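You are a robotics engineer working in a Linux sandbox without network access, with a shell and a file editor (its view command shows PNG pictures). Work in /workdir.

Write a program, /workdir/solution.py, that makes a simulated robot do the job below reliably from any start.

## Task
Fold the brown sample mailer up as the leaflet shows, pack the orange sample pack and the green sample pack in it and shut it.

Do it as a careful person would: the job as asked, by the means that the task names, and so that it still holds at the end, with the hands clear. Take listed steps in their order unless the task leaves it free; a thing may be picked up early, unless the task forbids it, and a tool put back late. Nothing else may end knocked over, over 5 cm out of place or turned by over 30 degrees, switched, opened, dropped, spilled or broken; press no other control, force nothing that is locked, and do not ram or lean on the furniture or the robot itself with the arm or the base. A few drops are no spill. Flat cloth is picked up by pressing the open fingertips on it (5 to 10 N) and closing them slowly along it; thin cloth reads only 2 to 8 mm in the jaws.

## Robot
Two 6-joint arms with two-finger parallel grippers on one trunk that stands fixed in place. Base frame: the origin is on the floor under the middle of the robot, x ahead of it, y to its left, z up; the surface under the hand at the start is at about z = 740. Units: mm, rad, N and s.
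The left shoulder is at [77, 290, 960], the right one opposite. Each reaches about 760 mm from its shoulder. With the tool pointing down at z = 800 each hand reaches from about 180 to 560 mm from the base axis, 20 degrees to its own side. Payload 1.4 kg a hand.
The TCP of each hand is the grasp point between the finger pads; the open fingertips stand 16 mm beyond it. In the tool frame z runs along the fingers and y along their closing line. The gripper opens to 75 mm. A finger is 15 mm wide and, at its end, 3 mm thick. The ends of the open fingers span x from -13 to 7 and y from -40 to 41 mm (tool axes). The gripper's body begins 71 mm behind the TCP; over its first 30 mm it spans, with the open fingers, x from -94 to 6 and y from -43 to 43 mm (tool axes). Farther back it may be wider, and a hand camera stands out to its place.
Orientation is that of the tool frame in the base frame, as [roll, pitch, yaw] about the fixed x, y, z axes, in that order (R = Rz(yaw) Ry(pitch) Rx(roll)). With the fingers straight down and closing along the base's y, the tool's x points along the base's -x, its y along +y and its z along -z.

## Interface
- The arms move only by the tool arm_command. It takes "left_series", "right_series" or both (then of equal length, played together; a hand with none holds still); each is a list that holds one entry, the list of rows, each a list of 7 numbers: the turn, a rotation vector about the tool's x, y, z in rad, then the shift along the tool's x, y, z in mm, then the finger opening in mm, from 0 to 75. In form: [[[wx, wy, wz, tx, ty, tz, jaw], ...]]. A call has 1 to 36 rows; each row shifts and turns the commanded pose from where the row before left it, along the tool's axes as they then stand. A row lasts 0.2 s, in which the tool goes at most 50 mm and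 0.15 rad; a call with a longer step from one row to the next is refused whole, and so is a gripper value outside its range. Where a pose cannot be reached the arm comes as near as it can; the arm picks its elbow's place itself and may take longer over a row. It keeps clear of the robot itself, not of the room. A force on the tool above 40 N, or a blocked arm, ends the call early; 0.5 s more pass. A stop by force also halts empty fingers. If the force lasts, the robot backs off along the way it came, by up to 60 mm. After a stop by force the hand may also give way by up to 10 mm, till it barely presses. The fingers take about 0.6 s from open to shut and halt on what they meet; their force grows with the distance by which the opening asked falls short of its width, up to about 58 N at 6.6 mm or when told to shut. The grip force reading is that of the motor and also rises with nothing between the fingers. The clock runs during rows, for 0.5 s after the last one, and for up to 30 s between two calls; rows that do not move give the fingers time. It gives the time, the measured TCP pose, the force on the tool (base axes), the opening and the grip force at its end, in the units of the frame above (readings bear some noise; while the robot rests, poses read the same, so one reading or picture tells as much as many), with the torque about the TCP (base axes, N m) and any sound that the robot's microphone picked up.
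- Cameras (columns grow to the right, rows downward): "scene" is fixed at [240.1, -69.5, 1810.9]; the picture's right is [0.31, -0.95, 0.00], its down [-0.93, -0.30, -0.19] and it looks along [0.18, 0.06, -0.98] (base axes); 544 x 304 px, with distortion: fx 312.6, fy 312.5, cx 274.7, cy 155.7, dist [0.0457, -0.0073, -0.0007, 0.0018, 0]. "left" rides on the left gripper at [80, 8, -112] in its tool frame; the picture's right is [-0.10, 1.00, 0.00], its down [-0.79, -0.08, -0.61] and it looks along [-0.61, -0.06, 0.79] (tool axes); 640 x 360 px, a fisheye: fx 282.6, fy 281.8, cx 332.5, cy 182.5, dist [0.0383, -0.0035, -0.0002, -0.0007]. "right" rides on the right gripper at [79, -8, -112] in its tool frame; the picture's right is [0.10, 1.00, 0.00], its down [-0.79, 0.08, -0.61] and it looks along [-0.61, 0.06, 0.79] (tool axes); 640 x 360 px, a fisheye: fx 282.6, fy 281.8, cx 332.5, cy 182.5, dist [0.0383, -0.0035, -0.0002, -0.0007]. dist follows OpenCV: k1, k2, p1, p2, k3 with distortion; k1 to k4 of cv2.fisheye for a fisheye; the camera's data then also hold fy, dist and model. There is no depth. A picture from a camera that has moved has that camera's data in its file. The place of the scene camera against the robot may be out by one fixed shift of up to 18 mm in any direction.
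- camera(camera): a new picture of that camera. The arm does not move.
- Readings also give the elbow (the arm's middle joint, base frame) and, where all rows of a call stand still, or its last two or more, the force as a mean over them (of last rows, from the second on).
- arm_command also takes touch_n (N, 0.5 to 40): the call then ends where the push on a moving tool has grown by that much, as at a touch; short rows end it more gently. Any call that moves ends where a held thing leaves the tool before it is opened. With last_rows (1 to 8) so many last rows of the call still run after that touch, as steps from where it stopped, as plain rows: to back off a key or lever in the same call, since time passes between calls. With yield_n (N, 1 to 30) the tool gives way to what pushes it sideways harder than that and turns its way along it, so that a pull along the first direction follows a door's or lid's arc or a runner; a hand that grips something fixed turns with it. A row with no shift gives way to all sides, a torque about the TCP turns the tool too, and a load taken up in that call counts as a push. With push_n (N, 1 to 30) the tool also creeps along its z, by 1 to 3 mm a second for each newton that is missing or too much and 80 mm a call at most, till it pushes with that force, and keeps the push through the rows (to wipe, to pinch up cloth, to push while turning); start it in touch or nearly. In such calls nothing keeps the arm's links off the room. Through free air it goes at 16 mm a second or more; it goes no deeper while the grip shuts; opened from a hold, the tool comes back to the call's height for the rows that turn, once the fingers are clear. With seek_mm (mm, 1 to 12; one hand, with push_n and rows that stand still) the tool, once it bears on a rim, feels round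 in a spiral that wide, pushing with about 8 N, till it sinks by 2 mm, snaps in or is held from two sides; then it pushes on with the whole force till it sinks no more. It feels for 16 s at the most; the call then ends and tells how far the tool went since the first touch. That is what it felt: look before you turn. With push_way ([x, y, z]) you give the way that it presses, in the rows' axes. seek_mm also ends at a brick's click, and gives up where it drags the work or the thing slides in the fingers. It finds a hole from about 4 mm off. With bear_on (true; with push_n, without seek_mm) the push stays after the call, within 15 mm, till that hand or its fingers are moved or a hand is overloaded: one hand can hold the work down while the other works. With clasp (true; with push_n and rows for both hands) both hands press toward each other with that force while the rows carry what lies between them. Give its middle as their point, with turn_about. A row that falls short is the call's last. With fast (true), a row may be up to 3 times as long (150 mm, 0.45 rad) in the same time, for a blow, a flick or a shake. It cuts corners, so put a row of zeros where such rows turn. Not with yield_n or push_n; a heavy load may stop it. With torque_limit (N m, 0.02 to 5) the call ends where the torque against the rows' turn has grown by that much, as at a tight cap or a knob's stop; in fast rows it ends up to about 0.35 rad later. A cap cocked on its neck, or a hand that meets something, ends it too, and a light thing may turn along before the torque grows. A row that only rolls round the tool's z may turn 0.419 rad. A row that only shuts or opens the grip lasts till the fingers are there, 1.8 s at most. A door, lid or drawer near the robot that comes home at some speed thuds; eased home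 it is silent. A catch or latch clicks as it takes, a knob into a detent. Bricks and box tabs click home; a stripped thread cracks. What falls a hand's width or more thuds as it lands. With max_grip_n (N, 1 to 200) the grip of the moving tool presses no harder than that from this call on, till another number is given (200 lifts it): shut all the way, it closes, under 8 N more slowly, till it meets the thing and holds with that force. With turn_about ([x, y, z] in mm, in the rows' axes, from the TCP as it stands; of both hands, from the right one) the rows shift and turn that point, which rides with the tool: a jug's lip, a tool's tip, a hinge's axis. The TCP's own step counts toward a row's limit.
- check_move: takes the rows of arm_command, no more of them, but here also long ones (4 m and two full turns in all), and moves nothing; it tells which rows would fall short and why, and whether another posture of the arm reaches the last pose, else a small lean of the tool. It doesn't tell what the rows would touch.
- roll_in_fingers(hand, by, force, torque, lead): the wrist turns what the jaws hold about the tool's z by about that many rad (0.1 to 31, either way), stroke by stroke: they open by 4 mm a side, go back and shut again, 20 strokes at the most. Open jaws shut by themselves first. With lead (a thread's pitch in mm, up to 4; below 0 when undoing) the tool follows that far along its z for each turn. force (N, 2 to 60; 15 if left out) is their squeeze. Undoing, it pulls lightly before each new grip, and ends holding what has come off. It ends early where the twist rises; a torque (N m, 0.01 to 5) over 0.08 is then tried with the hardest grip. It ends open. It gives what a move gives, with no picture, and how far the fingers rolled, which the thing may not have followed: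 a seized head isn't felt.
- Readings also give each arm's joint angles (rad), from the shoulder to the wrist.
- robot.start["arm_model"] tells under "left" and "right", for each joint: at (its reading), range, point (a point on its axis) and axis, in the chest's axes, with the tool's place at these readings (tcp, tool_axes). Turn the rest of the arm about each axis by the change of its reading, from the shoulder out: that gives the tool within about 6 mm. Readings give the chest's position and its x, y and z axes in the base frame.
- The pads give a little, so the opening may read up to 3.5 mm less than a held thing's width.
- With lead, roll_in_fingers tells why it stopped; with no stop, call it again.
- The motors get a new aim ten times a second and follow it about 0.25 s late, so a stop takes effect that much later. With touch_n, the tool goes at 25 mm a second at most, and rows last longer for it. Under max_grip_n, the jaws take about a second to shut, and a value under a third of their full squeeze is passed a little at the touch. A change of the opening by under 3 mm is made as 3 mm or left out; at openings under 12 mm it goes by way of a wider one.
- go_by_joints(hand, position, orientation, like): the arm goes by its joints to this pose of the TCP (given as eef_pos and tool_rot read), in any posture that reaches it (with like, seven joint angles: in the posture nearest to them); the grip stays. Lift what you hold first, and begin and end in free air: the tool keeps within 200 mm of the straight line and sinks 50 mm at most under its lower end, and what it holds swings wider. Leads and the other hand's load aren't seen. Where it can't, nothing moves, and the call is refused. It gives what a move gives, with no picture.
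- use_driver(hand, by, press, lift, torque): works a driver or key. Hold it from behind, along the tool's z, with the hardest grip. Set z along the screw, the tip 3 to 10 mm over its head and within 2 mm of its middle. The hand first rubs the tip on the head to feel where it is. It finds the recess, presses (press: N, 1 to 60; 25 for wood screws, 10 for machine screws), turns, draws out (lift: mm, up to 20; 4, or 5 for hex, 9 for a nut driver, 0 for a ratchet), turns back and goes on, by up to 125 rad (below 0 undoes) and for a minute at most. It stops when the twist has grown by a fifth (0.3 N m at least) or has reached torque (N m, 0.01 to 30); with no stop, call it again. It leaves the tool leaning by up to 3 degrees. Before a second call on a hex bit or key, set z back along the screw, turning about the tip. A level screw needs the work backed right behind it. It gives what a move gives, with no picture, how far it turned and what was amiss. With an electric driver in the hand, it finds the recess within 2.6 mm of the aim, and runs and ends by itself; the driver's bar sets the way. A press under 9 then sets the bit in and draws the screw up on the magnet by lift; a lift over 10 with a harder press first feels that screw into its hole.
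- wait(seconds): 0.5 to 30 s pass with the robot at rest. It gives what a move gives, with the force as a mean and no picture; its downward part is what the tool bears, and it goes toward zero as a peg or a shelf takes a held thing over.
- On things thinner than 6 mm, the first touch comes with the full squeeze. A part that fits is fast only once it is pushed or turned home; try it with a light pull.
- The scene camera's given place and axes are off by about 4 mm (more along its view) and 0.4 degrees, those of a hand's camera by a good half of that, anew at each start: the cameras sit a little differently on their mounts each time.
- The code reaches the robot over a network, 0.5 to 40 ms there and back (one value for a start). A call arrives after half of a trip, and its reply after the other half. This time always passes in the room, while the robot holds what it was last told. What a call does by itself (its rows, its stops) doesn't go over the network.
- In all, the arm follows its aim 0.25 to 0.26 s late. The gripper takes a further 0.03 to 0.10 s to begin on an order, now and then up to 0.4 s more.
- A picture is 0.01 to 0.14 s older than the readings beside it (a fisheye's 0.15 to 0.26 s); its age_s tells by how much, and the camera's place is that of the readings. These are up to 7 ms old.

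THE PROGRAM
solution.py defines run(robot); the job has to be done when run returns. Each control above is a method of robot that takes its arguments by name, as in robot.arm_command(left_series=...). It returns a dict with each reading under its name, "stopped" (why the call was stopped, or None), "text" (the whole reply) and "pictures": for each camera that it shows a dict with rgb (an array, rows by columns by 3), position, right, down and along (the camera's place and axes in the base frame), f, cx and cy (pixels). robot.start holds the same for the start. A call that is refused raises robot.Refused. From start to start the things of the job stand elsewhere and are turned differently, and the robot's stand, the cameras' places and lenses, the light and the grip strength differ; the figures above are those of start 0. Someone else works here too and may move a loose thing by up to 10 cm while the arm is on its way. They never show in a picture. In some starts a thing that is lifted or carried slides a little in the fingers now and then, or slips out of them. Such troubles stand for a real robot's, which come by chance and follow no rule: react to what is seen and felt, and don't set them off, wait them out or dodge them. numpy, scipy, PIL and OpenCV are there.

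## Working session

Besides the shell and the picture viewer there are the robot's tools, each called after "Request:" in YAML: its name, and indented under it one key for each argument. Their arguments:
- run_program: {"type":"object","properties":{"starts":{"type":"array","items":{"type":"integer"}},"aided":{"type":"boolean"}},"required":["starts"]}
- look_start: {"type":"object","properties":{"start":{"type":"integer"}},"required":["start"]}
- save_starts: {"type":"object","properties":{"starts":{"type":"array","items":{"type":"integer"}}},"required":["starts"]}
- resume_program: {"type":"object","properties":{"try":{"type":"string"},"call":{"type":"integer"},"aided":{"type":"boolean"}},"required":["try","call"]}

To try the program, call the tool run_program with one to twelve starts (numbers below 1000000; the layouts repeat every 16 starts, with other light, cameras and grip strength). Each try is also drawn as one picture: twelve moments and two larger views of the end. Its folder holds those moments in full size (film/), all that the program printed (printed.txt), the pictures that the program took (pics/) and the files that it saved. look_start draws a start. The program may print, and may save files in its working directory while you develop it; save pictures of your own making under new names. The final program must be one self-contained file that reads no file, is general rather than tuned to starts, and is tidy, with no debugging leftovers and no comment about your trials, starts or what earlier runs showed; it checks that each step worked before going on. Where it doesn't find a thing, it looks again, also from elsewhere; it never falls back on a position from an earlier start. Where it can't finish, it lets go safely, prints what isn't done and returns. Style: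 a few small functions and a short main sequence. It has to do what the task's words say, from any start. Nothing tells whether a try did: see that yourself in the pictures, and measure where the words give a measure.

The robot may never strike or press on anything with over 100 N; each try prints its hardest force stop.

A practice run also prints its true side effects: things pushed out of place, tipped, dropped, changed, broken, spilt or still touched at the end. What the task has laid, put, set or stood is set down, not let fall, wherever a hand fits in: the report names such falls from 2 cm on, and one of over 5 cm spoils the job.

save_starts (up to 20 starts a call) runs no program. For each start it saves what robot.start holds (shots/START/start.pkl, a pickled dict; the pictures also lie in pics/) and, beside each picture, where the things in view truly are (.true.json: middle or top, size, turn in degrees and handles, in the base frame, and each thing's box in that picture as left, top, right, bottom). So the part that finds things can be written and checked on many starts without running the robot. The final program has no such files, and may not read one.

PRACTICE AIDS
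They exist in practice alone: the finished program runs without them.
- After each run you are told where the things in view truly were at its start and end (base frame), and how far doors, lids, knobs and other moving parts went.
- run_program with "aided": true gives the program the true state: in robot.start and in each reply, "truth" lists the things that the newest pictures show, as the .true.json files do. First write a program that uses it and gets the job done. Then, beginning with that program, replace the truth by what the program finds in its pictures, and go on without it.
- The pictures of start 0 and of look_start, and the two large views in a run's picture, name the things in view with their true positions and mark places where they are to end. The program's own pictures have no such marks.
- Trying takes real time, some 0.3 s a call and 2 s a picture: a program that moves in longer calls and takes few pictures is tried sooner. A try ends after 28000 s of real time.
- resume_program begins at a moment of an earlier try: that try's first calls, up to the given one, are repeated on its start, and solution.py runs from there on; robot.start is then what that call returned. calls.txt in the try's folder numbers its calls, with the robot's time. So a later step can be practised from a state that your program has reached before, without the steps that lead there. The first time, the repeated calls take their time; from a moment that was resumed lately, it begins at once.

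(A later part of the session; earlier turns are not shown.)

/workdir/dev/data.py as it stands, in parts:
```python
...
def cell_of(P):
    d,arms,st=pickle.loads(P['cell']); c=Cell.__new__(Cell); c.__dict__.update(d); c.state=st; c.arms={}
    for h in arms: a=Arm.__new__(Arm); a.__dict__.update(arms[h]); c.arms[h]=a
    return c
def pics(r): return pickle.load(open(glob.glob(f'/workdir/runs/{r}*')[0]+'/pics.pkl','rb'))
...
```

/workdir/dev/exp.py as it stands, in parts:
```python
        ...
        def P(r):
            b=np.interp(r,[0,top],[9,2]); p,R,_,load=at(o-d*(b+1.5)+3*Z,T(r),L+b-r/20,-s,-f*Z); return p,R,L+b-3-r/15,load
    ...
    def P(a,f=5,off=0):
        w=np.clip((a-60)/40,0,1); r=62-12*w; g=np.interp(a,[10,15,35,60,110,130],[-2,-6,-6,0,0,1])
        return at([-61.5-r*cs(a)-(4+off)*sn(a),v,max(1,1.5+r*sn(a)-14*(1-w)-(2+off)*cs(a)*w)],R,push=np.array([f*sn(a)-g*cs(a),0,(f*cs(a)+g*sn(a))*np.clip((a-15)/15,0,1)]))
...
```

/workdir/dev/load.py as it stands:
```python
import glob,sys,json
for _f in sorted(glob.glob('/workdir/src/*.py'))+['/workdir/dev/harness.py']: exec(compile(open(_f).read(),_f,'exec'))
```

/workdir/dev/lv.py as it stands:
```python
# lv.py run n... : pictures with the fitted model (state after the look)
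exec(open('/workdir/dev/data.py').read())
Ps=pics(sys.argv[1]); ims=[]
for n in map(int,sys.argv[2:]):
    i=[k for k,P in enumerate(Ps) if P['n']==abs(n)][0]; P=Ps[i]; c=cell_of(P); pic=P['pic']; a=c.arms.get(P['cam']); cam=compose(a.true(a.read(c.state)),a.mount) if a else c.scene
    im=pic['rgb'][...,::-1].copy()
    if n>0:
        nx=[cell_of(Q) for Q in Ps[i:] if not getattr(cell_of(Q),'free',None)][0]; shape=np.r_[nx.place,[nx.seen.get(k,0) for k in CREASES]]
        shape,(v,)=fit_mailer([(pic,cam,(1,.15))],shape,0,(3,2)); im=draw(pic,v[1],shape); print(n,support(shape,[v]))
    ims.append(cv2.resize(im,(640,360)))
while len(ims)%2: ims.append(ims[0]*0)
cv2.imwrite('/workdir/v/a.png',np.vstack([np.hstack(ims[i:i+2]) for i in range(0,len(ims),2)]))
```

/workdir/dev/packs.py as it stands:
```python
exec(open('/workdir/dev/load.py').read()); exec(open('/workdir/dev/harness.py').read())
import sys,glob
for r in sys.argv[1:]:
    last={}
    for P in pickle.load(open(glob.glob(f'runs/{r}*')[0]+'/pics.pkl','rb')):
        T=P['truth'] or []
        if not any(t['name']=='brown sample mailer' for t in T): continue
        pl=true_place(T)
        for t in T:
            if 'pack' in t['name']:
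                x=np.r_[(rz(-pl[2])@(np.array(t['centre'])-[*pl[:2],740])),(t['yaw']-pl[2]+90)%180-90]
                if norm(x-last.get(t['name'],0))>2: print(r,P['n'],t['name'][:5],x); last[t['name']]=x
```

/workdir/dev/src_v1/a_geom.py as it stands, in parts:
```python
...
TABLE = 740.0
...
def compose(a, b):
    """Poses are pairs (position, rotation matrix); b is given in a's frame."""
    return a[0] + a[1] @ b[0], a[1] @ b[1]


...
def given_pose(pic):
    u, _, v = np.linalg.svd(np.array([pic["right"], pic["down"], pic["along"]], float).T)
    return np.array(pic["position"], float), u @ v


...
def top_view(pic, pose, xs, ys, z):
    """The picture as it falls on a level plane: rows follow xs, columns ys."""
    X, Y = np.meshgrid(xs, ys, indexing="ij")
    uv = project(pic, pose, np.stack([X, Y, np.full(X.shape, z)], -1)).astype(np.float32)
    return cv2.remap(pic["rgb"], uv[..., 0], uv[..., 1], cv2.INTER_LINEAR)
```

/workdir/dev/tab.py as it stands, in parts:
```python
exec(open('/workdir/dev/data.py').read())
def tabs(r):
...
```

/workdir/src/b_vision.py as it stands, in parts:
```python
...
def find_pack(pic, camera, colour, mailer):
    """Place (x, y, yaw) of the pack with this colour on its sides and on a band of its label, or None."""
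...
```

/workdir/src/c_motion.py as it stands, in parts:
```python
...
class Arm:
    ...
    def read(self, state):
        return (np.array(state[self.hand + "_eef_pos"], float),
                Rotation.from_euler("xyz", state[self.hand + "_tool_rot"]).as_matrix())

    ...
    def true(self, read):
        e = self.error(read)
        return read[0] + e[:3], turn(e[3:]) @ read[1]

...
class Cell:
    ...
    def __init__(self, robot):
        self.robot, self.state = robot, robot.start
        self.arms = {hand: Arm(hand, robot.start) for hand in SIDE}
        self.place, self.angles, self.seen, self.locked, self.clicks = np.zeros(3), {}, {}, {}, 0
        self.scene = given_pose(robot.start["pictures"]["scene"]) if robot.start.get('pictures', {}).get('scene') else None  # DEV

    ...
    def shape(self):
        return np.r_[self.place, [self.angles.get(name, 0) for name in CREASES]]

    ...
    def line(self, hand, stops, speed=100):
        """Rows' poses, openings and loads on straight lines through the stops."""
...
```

```bash
cd /workdir; python3 dev/lv.py 112_start2 -206 -212 -215 -218; grep -A8 "== back1" runs/112_start2/log.txt | cut -c1-170;  grep -A3 "== back1" runs/112_start1/log.txt | cut -c1-170; python3 - <<'E'
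import pickle
for r,n in(('112_start2',208),('112_start1',243)):
    for L in pickle.load(open(f'/workdir/runs/{r}/log.pkl','rb')):
        if L['n']==n: print(r,L['state']['right_wrist_force'],L['state']['right_ft_torque'])
E
```

```text
== back1 call 207 t 296.0
208 seesaw: R[-73.8 -22.7 8.2] e[-5.8 -7.7 -5.9] f[-2 -3 29] g74/0 |box [ 0.3 -1.2 -0.3] z3 t2| Li=17 Ri=15 F=2 B=-2
212 deep: L[192.2 67.6 64.9] e[-2.2 -0.7 -1.7] f[ 4 -1 -3] g26/0 |box [ 0.3 -1.2 -0.3] z3 t2| Ri=15 F=2 B=-2 lid=-1 Lw=-1
215 held: R[-54. -26.4 -2.7] e[-12.6 -11.4 -8.1] f[ 2 -3 28] g20/0 |box [-2.2 -1.2 -0.1] z0 t0| F=9
218 top: L[ 76.6 67.3 140.8] e[ 0.1 -0.7 0.3] f[0 0 1] g13/0 |box [-2.2 -1.2 -0.1] z0 t0| Ri=15 F=9
220 grip: L[ 76.4 67.4 140.6] e[-0.1 -0.6 0.1] f[-3 1 -1] g0/11 |box [-2.2 -1.2 -0.1] z0 t0| Ri=15 F=9
221 after back1: |box [-2.2 -1.2 -0.1] z0 t0| Ri=15 F=9
== back2 call 221 t 324.6
88:-25/6 98:-15/4 108:-13/3 118:-14/3 128:-13/3 138:-12/3 148:-11/3 158:-9/3 164:-8/3 
== back1 call 242 t 332.6
243 seesaw: R[-74.3 -25.6 8.3] e[ -6.3 -10.6 -5.7] f[-2 -4 29] g74/0 |box [-1.6 -1.5 0.8] z10 t9| Li=18 Ri=18 F=9
247 deep: L[191.7 67.1 63.6] e[-2.7 -1.1 -3. ] f[ 6 -2 -4] g26/0 |box [-2.6 -1.5 0.8] z15 t14| Ri=18 F=13 Lw=1
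250 held: R[-54.6 -28.9 -3.5] e[-13.2 -13.9 -8.9] f[ 2 -1 28] g20/0 |box [-4.8 -1.8 1. ] z1 t0| F=10 B=17 lid=7 Lw=8
112_start2 [-2.0, -3.0, 29.1] [-0.25, 1.15, 0.18]
112_start1 [-2.5, -4.3, 29.4] [-0.4, 1.17, 0.16]
```

View /workdir/v/a.png

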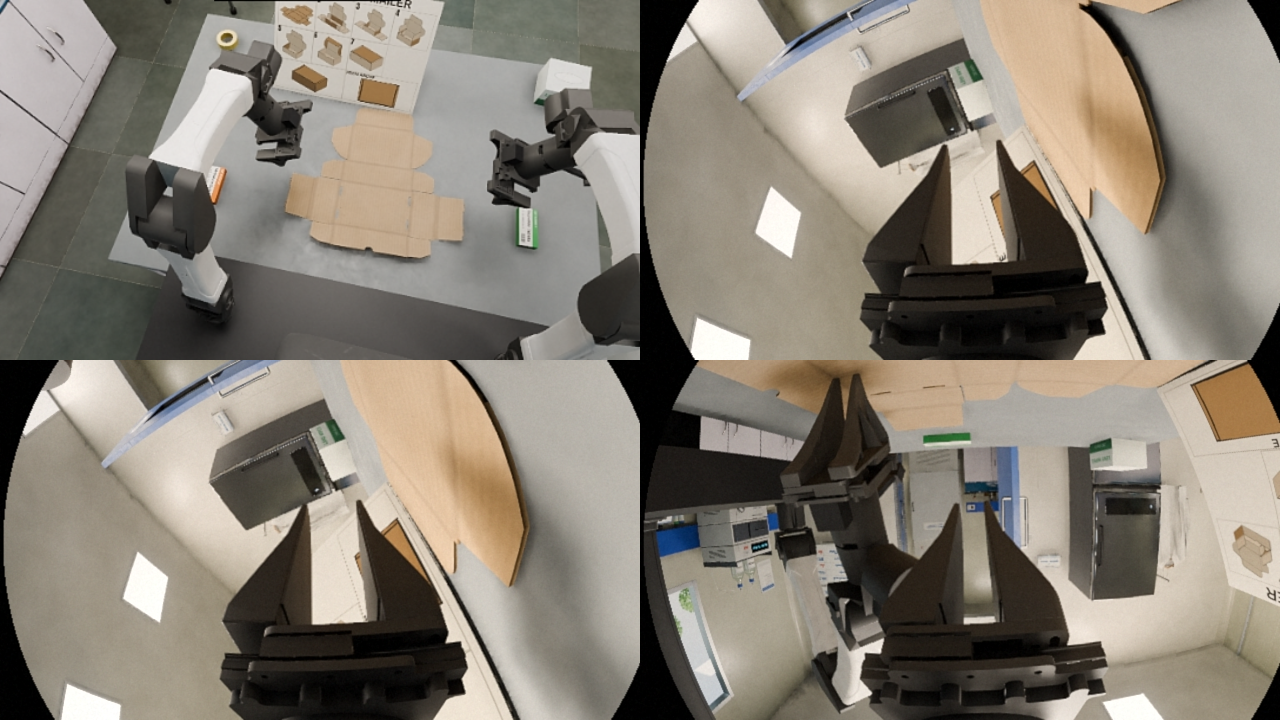

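```bash
cd /workdir && ls shots | tr '\n' ' '; python3 - <<'E'
import json,glob,numpy as np
for s in sorted(map(int,[d.split('/')[-1] for d in glob.glob('/workdir/shots/*')])):
    for f in glob.glob(f'/workdir/shots/{s}/pics/*scene.true.json'):
        T=json.load(open(f)); T=T if isinstance(T,list) else T.get('things',T)
        for t in T:
            if 'leaflet' in t['name']:
                if s==0: print(t)
                print(s,t['centre'],t['yaw'],t.get('tilt'))
E
```

```text
0 1 10 11 12 13 14 15 2 3 4 5 6 7 8 9 
```

```bash
cd /workdir && find shots/0 -type f; python3 - <<'E'
import json,glob,numpy as np
for s in range(16):
    for f in glob.glob(f'/workdir/shots/{s}/**/*.true.json',recursive=True):
        T=json.load(open(f)); T=T if isinstance(T,list) else T.get('things',T)
        L=[t for t in T if 'leaflet' in t['name']]
        if L:
            t=L[0]
            if s==0: print(t)
            print(s,t['centre'],t['yaw'],t.get('tilt')); break
E
```

```text
shots/0/start.pkl
shots/0/pics/000_scene.png
shots/0/pics/000_left.json
shots/0/pics/000_left.png
shots/0/pics/000_scene.json
shots/0/pics/000_scene.true.json
shots/0/pics/000_right.true.json
shots/0/pics/000_right.png
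shots/0/pics/000_left.true.json
shots/0/pics/000_right.json
```

```bash
cd /workdir && cat > dev/leaf.py <<'E'
exec(open('/workdir/dev/data.py').read())
seen=set()
for d in sorted(glob.glob('/workdir/runs/*/pics.pkl'))[::-1]:
    r=d.split('/')[-2]; s=int(r.split('start')[1])
    if s in seen: continue
    try: L=[t for P in pics(r) for t in P['truth'] or [] if 'leaflet' in t['name']]
    except Exception: continue
    if L:
        if not seen: print(L[0])
        seen.add(s); print(r,L[0]['centre'],L[0]['yaw'],L[-1]['centre'])
E
python3 dev/leaf.py; cat > dev/leaf2.py <<'E'
exec(open('/workdir/dev/data.py').read())
ims=[]
for s in range(16):
    pic=pickle.load(open(f'/workdir/shots/{s}/start.pkl','rb'))['pictures']['scene']
    v=top_view(pic,given_pose(pic),np.arange(860,560,-2.),np.arange(300,-300,-2.),TABLE)[...,::-1].copy()
    for x in (650,700,750): cv2.line(v,(0,(860-x)//2),(20,(860-x)//2),(0,0,255)); cv2.line(v,(119,(860-x)//2),(181,(860-x)//2),(0,0,255))
    cv2.putText(v,str(s),(5,20),0,0.6,(255,0,0),2); ims.append(v)
cv2.imwrite('/workdir/v/a.png',np.vstack([np.hstack(ims[i:i+4]) for i in range(0,16,4)]))
E
python3 dev/leaf2.py
```

```text
{'name': 'mailer leaflet', 'centre': [822.0, -12.0, 873.0], 'size': [420.0, 193.0, 265.0], 'yaw': -88.0, 'tilt': 0, 'foot_top_z': [740.0, 1005.0]}
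112_start4 [822.0, -12.0, 873.0] -88.0 [822.0, -12.0, 873.0]
112_start2 [773.0, 146.0, 873.0] -96.0 [773.0, 146.0, 873.0]
112_start1 [898.0, 189.0, 873.0] -82.0 [898.0, 189.0, 873.0]
108_start6 [862.0, -55.0, 873.0] -77.0 [862.0, -55.0, 873.0]
097_start15 [860.0, 96.0, 873.0] -102.0 [860.0, 96.0, 873.0]
```

View /workdir/v/a.png

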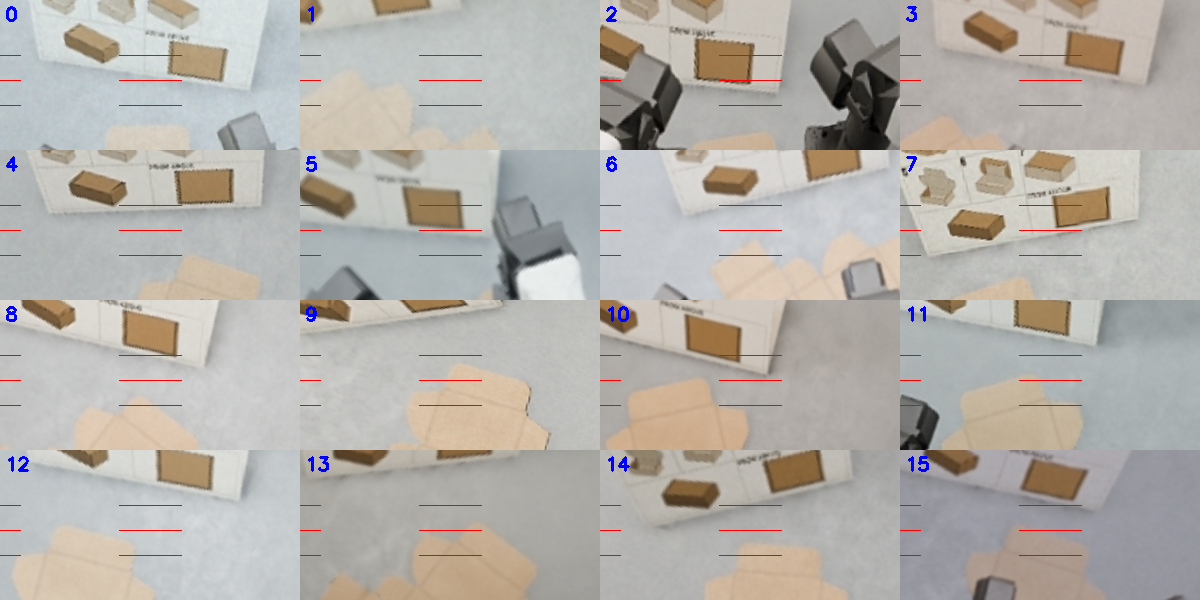

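```bash
cd /workdir && for x in 386 365 350; do echo "x=$x"; python3 dev/dry.py $x 0 0 inner_pinches front0 back1 back2 front1 2>&1 | grep -E "room|[{ ]body|arm|table" | sed -E 's/[lr](fin|body|cam):[a-z ]+: -?[0-9]+,? ?//g; s/tips: -?[0-9]+,? ?//' | tr '\n' ' '; echo; done
```

```text
x=386
deep {table: -2} 
x=365
deep {table: -2} 45 {body: -4, } 
x=350
down {body: 11, } deep {table: -2} hold {body: 7} 45 {body: -13, } 
```

```bash
cd /workdir && cat > dev/pk4.py <<'E'
exec(open('/workdir/dev/data.py').read())
for r,n in (('112_start1',666),('112_start3',600),('112_start4',584),('108_start6',591)):
    Ps=pics(r)
    for P in Ps:
        if n-3<P['n']<=n and P['cam']!='scene':
            c=cell_of(P); a=c.arms[P['cam']]; cam=compose(a.true(a.read(c.state)),a.mount); col={'left':'orange','right':'green'}[P['cam']]
            find_pack(P['pic'],cam,col,c.shape()); print('   ',r,col,[(np.array(t['centre'][:2])-c.gauge[:2],t['yaw']) for Q in Ps if abs(Q['n']-n)<8 for t in Q['truth'] if col in t['name']][:1])
E
python3 dev/pk4.py; cat dev/load.py
```

```text
pack [483.  -72.2  96. ] 211
    112_start1 orange [(array([418.5,   9.8]), 89.0)]
pack [364.   12.3  88. ] 1131
    112_start1 green [(array([363.5,  -2.2]), 87.0)]
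pack [ 482.  -114.9   96. ] 511
    112_start3 orange [(array([413.6,   8.6]), 89.0)]
pack [352.    3.5  90. ] 1123
    112_start3 green [(array([352.6,  -4.4]), 89.0)]
pack [ 487. -118.   98.] 512
    112_start4 orange [(array([414.3,  13.3]), 93.0)]
pack [353.  16. 270.] 1400
    112_start4 green [(array([354.3,   0.3]), -89.0)]
pack [ 486.  -113.8   98. ] 494
    108_start6 orange [(array([417.6,  16.5]), -91.0)]
pack [354.   20.2 268. ] 1043
    108_start6 green [(array([357.6,   6.5]), -91.0)]
import glob,sys,json
for _f in sorted(glob.glob('/workdir/src/*.py'))+['/workdir/dev/harness.py']: exec(compile(open(_f).read(),_f,'exec'))
```

```bash
cd /workdir && for r in 112_start3 108_start6 112_start1; do grep -E "^== (tuck|bend_w|shut)" runs/$r/log.txt | tr '\n' ' '; grep -E "^[0-9]+ (clamped|carried|has|raised|released|bent|pinch|off)" runs/$r/log.txt | awk '{printf "%s:%s ",$1,$2}'; echo; python3 dev/packs.py $r | tr -d '[]' | awk '$2>500 && $5>-100 && $5<100 {printf "%s%s=%s/%s ",$2,substr($3,1,1),$4,$6}'; echo; done
```

```text
== tuck call 514 t 796.6 == bend_wings call 550 t 846.3 == shut call 596 t 918.8 451:released: 456:released: 523:clamped: 525:carried: 534:has 537:bent: 539:raised: 545:carried: 549:released: 559:has 564:bent: 569:off: 571:pinch: 577:bent: 582:off: 584:pinch: 592:off: 636:off: 
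503o=29.6/12. 503g=-18.5/84. 506g=-28.6/19. 511o=37.7/12. 511g=-14.6/12. 525o=37.2/13. 534o=36.5/13. 537o=37.3/12. 543o=37.3/13. 559o=35.4/13. 559g=-20.4/13. 572g=-22.6/12. 576o=33.2/14. 585g=-26.8/13. 591o=34./12. 631o=35.2/17. 631g=-24.3/27. 636o=36.3/25. 636g=-4.3/58. 638o=29.5/27. 638g=6.5/67. 
== tuck call 504 t 785.9 == bend_wings call 541 t 836.8 == shut call 587 t 909.1 437:released: 442:released: 513:clamped: 515:carried: 525:has 528:bent: 530:raised: 536:carried: 540:released: 550:has 555:bent: 560:off: 562:pinch: 568:bent: 573:off: 575:pinch: 583:off: 627:off: 
501o=37.4/12. 501g=-16.5/12. 506o=37.9/12. 507o=37.4/12. 513o=37.1/13. 515o=37.6/13. 540o=37./12. 550o=35.5/13. 550g=-18.5/13. 554g=-20.9/13. 576g=-24.4/12. 620o=36.3/12. 620g=-23.8/12. 
== tuck call 580 t 864.2 == bend_wings call 616 t 914.1 == shut call 662 t 986.9 515:released: 520:released: 589:clamped: 591:carried: 600:has 603:bent: 605:raised: 611:carried: 615:released: 625:has 630:bent: 635:off: 637:pinch: 643:bent: 648:off: 650:pinch: 658:off: 702:off: 
539o=13.6/81. 544o=29.4/12. 549o=19.4/12. 569g=-17.8/86. 572g=-32.8/20. 577o=37.5/12. 577g=-14.5/12. 589o=37.7/13. 589g=-15.2/13. 600g=-14.4/13. 605g=-14.3/13. 615o=36.9/12. 615g=-14.9/12. 619o=37.4/12. 619g=-14.4/12. 625o=35.1/13. 625g=-14.8/13. 638g=-17.5/13. 654g=-19.4/12. 689o=36.5/12. 697o=37.7/15. 697g=-18.2/21. 702o=33.5/12. 702g=-20.5/12. 
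```

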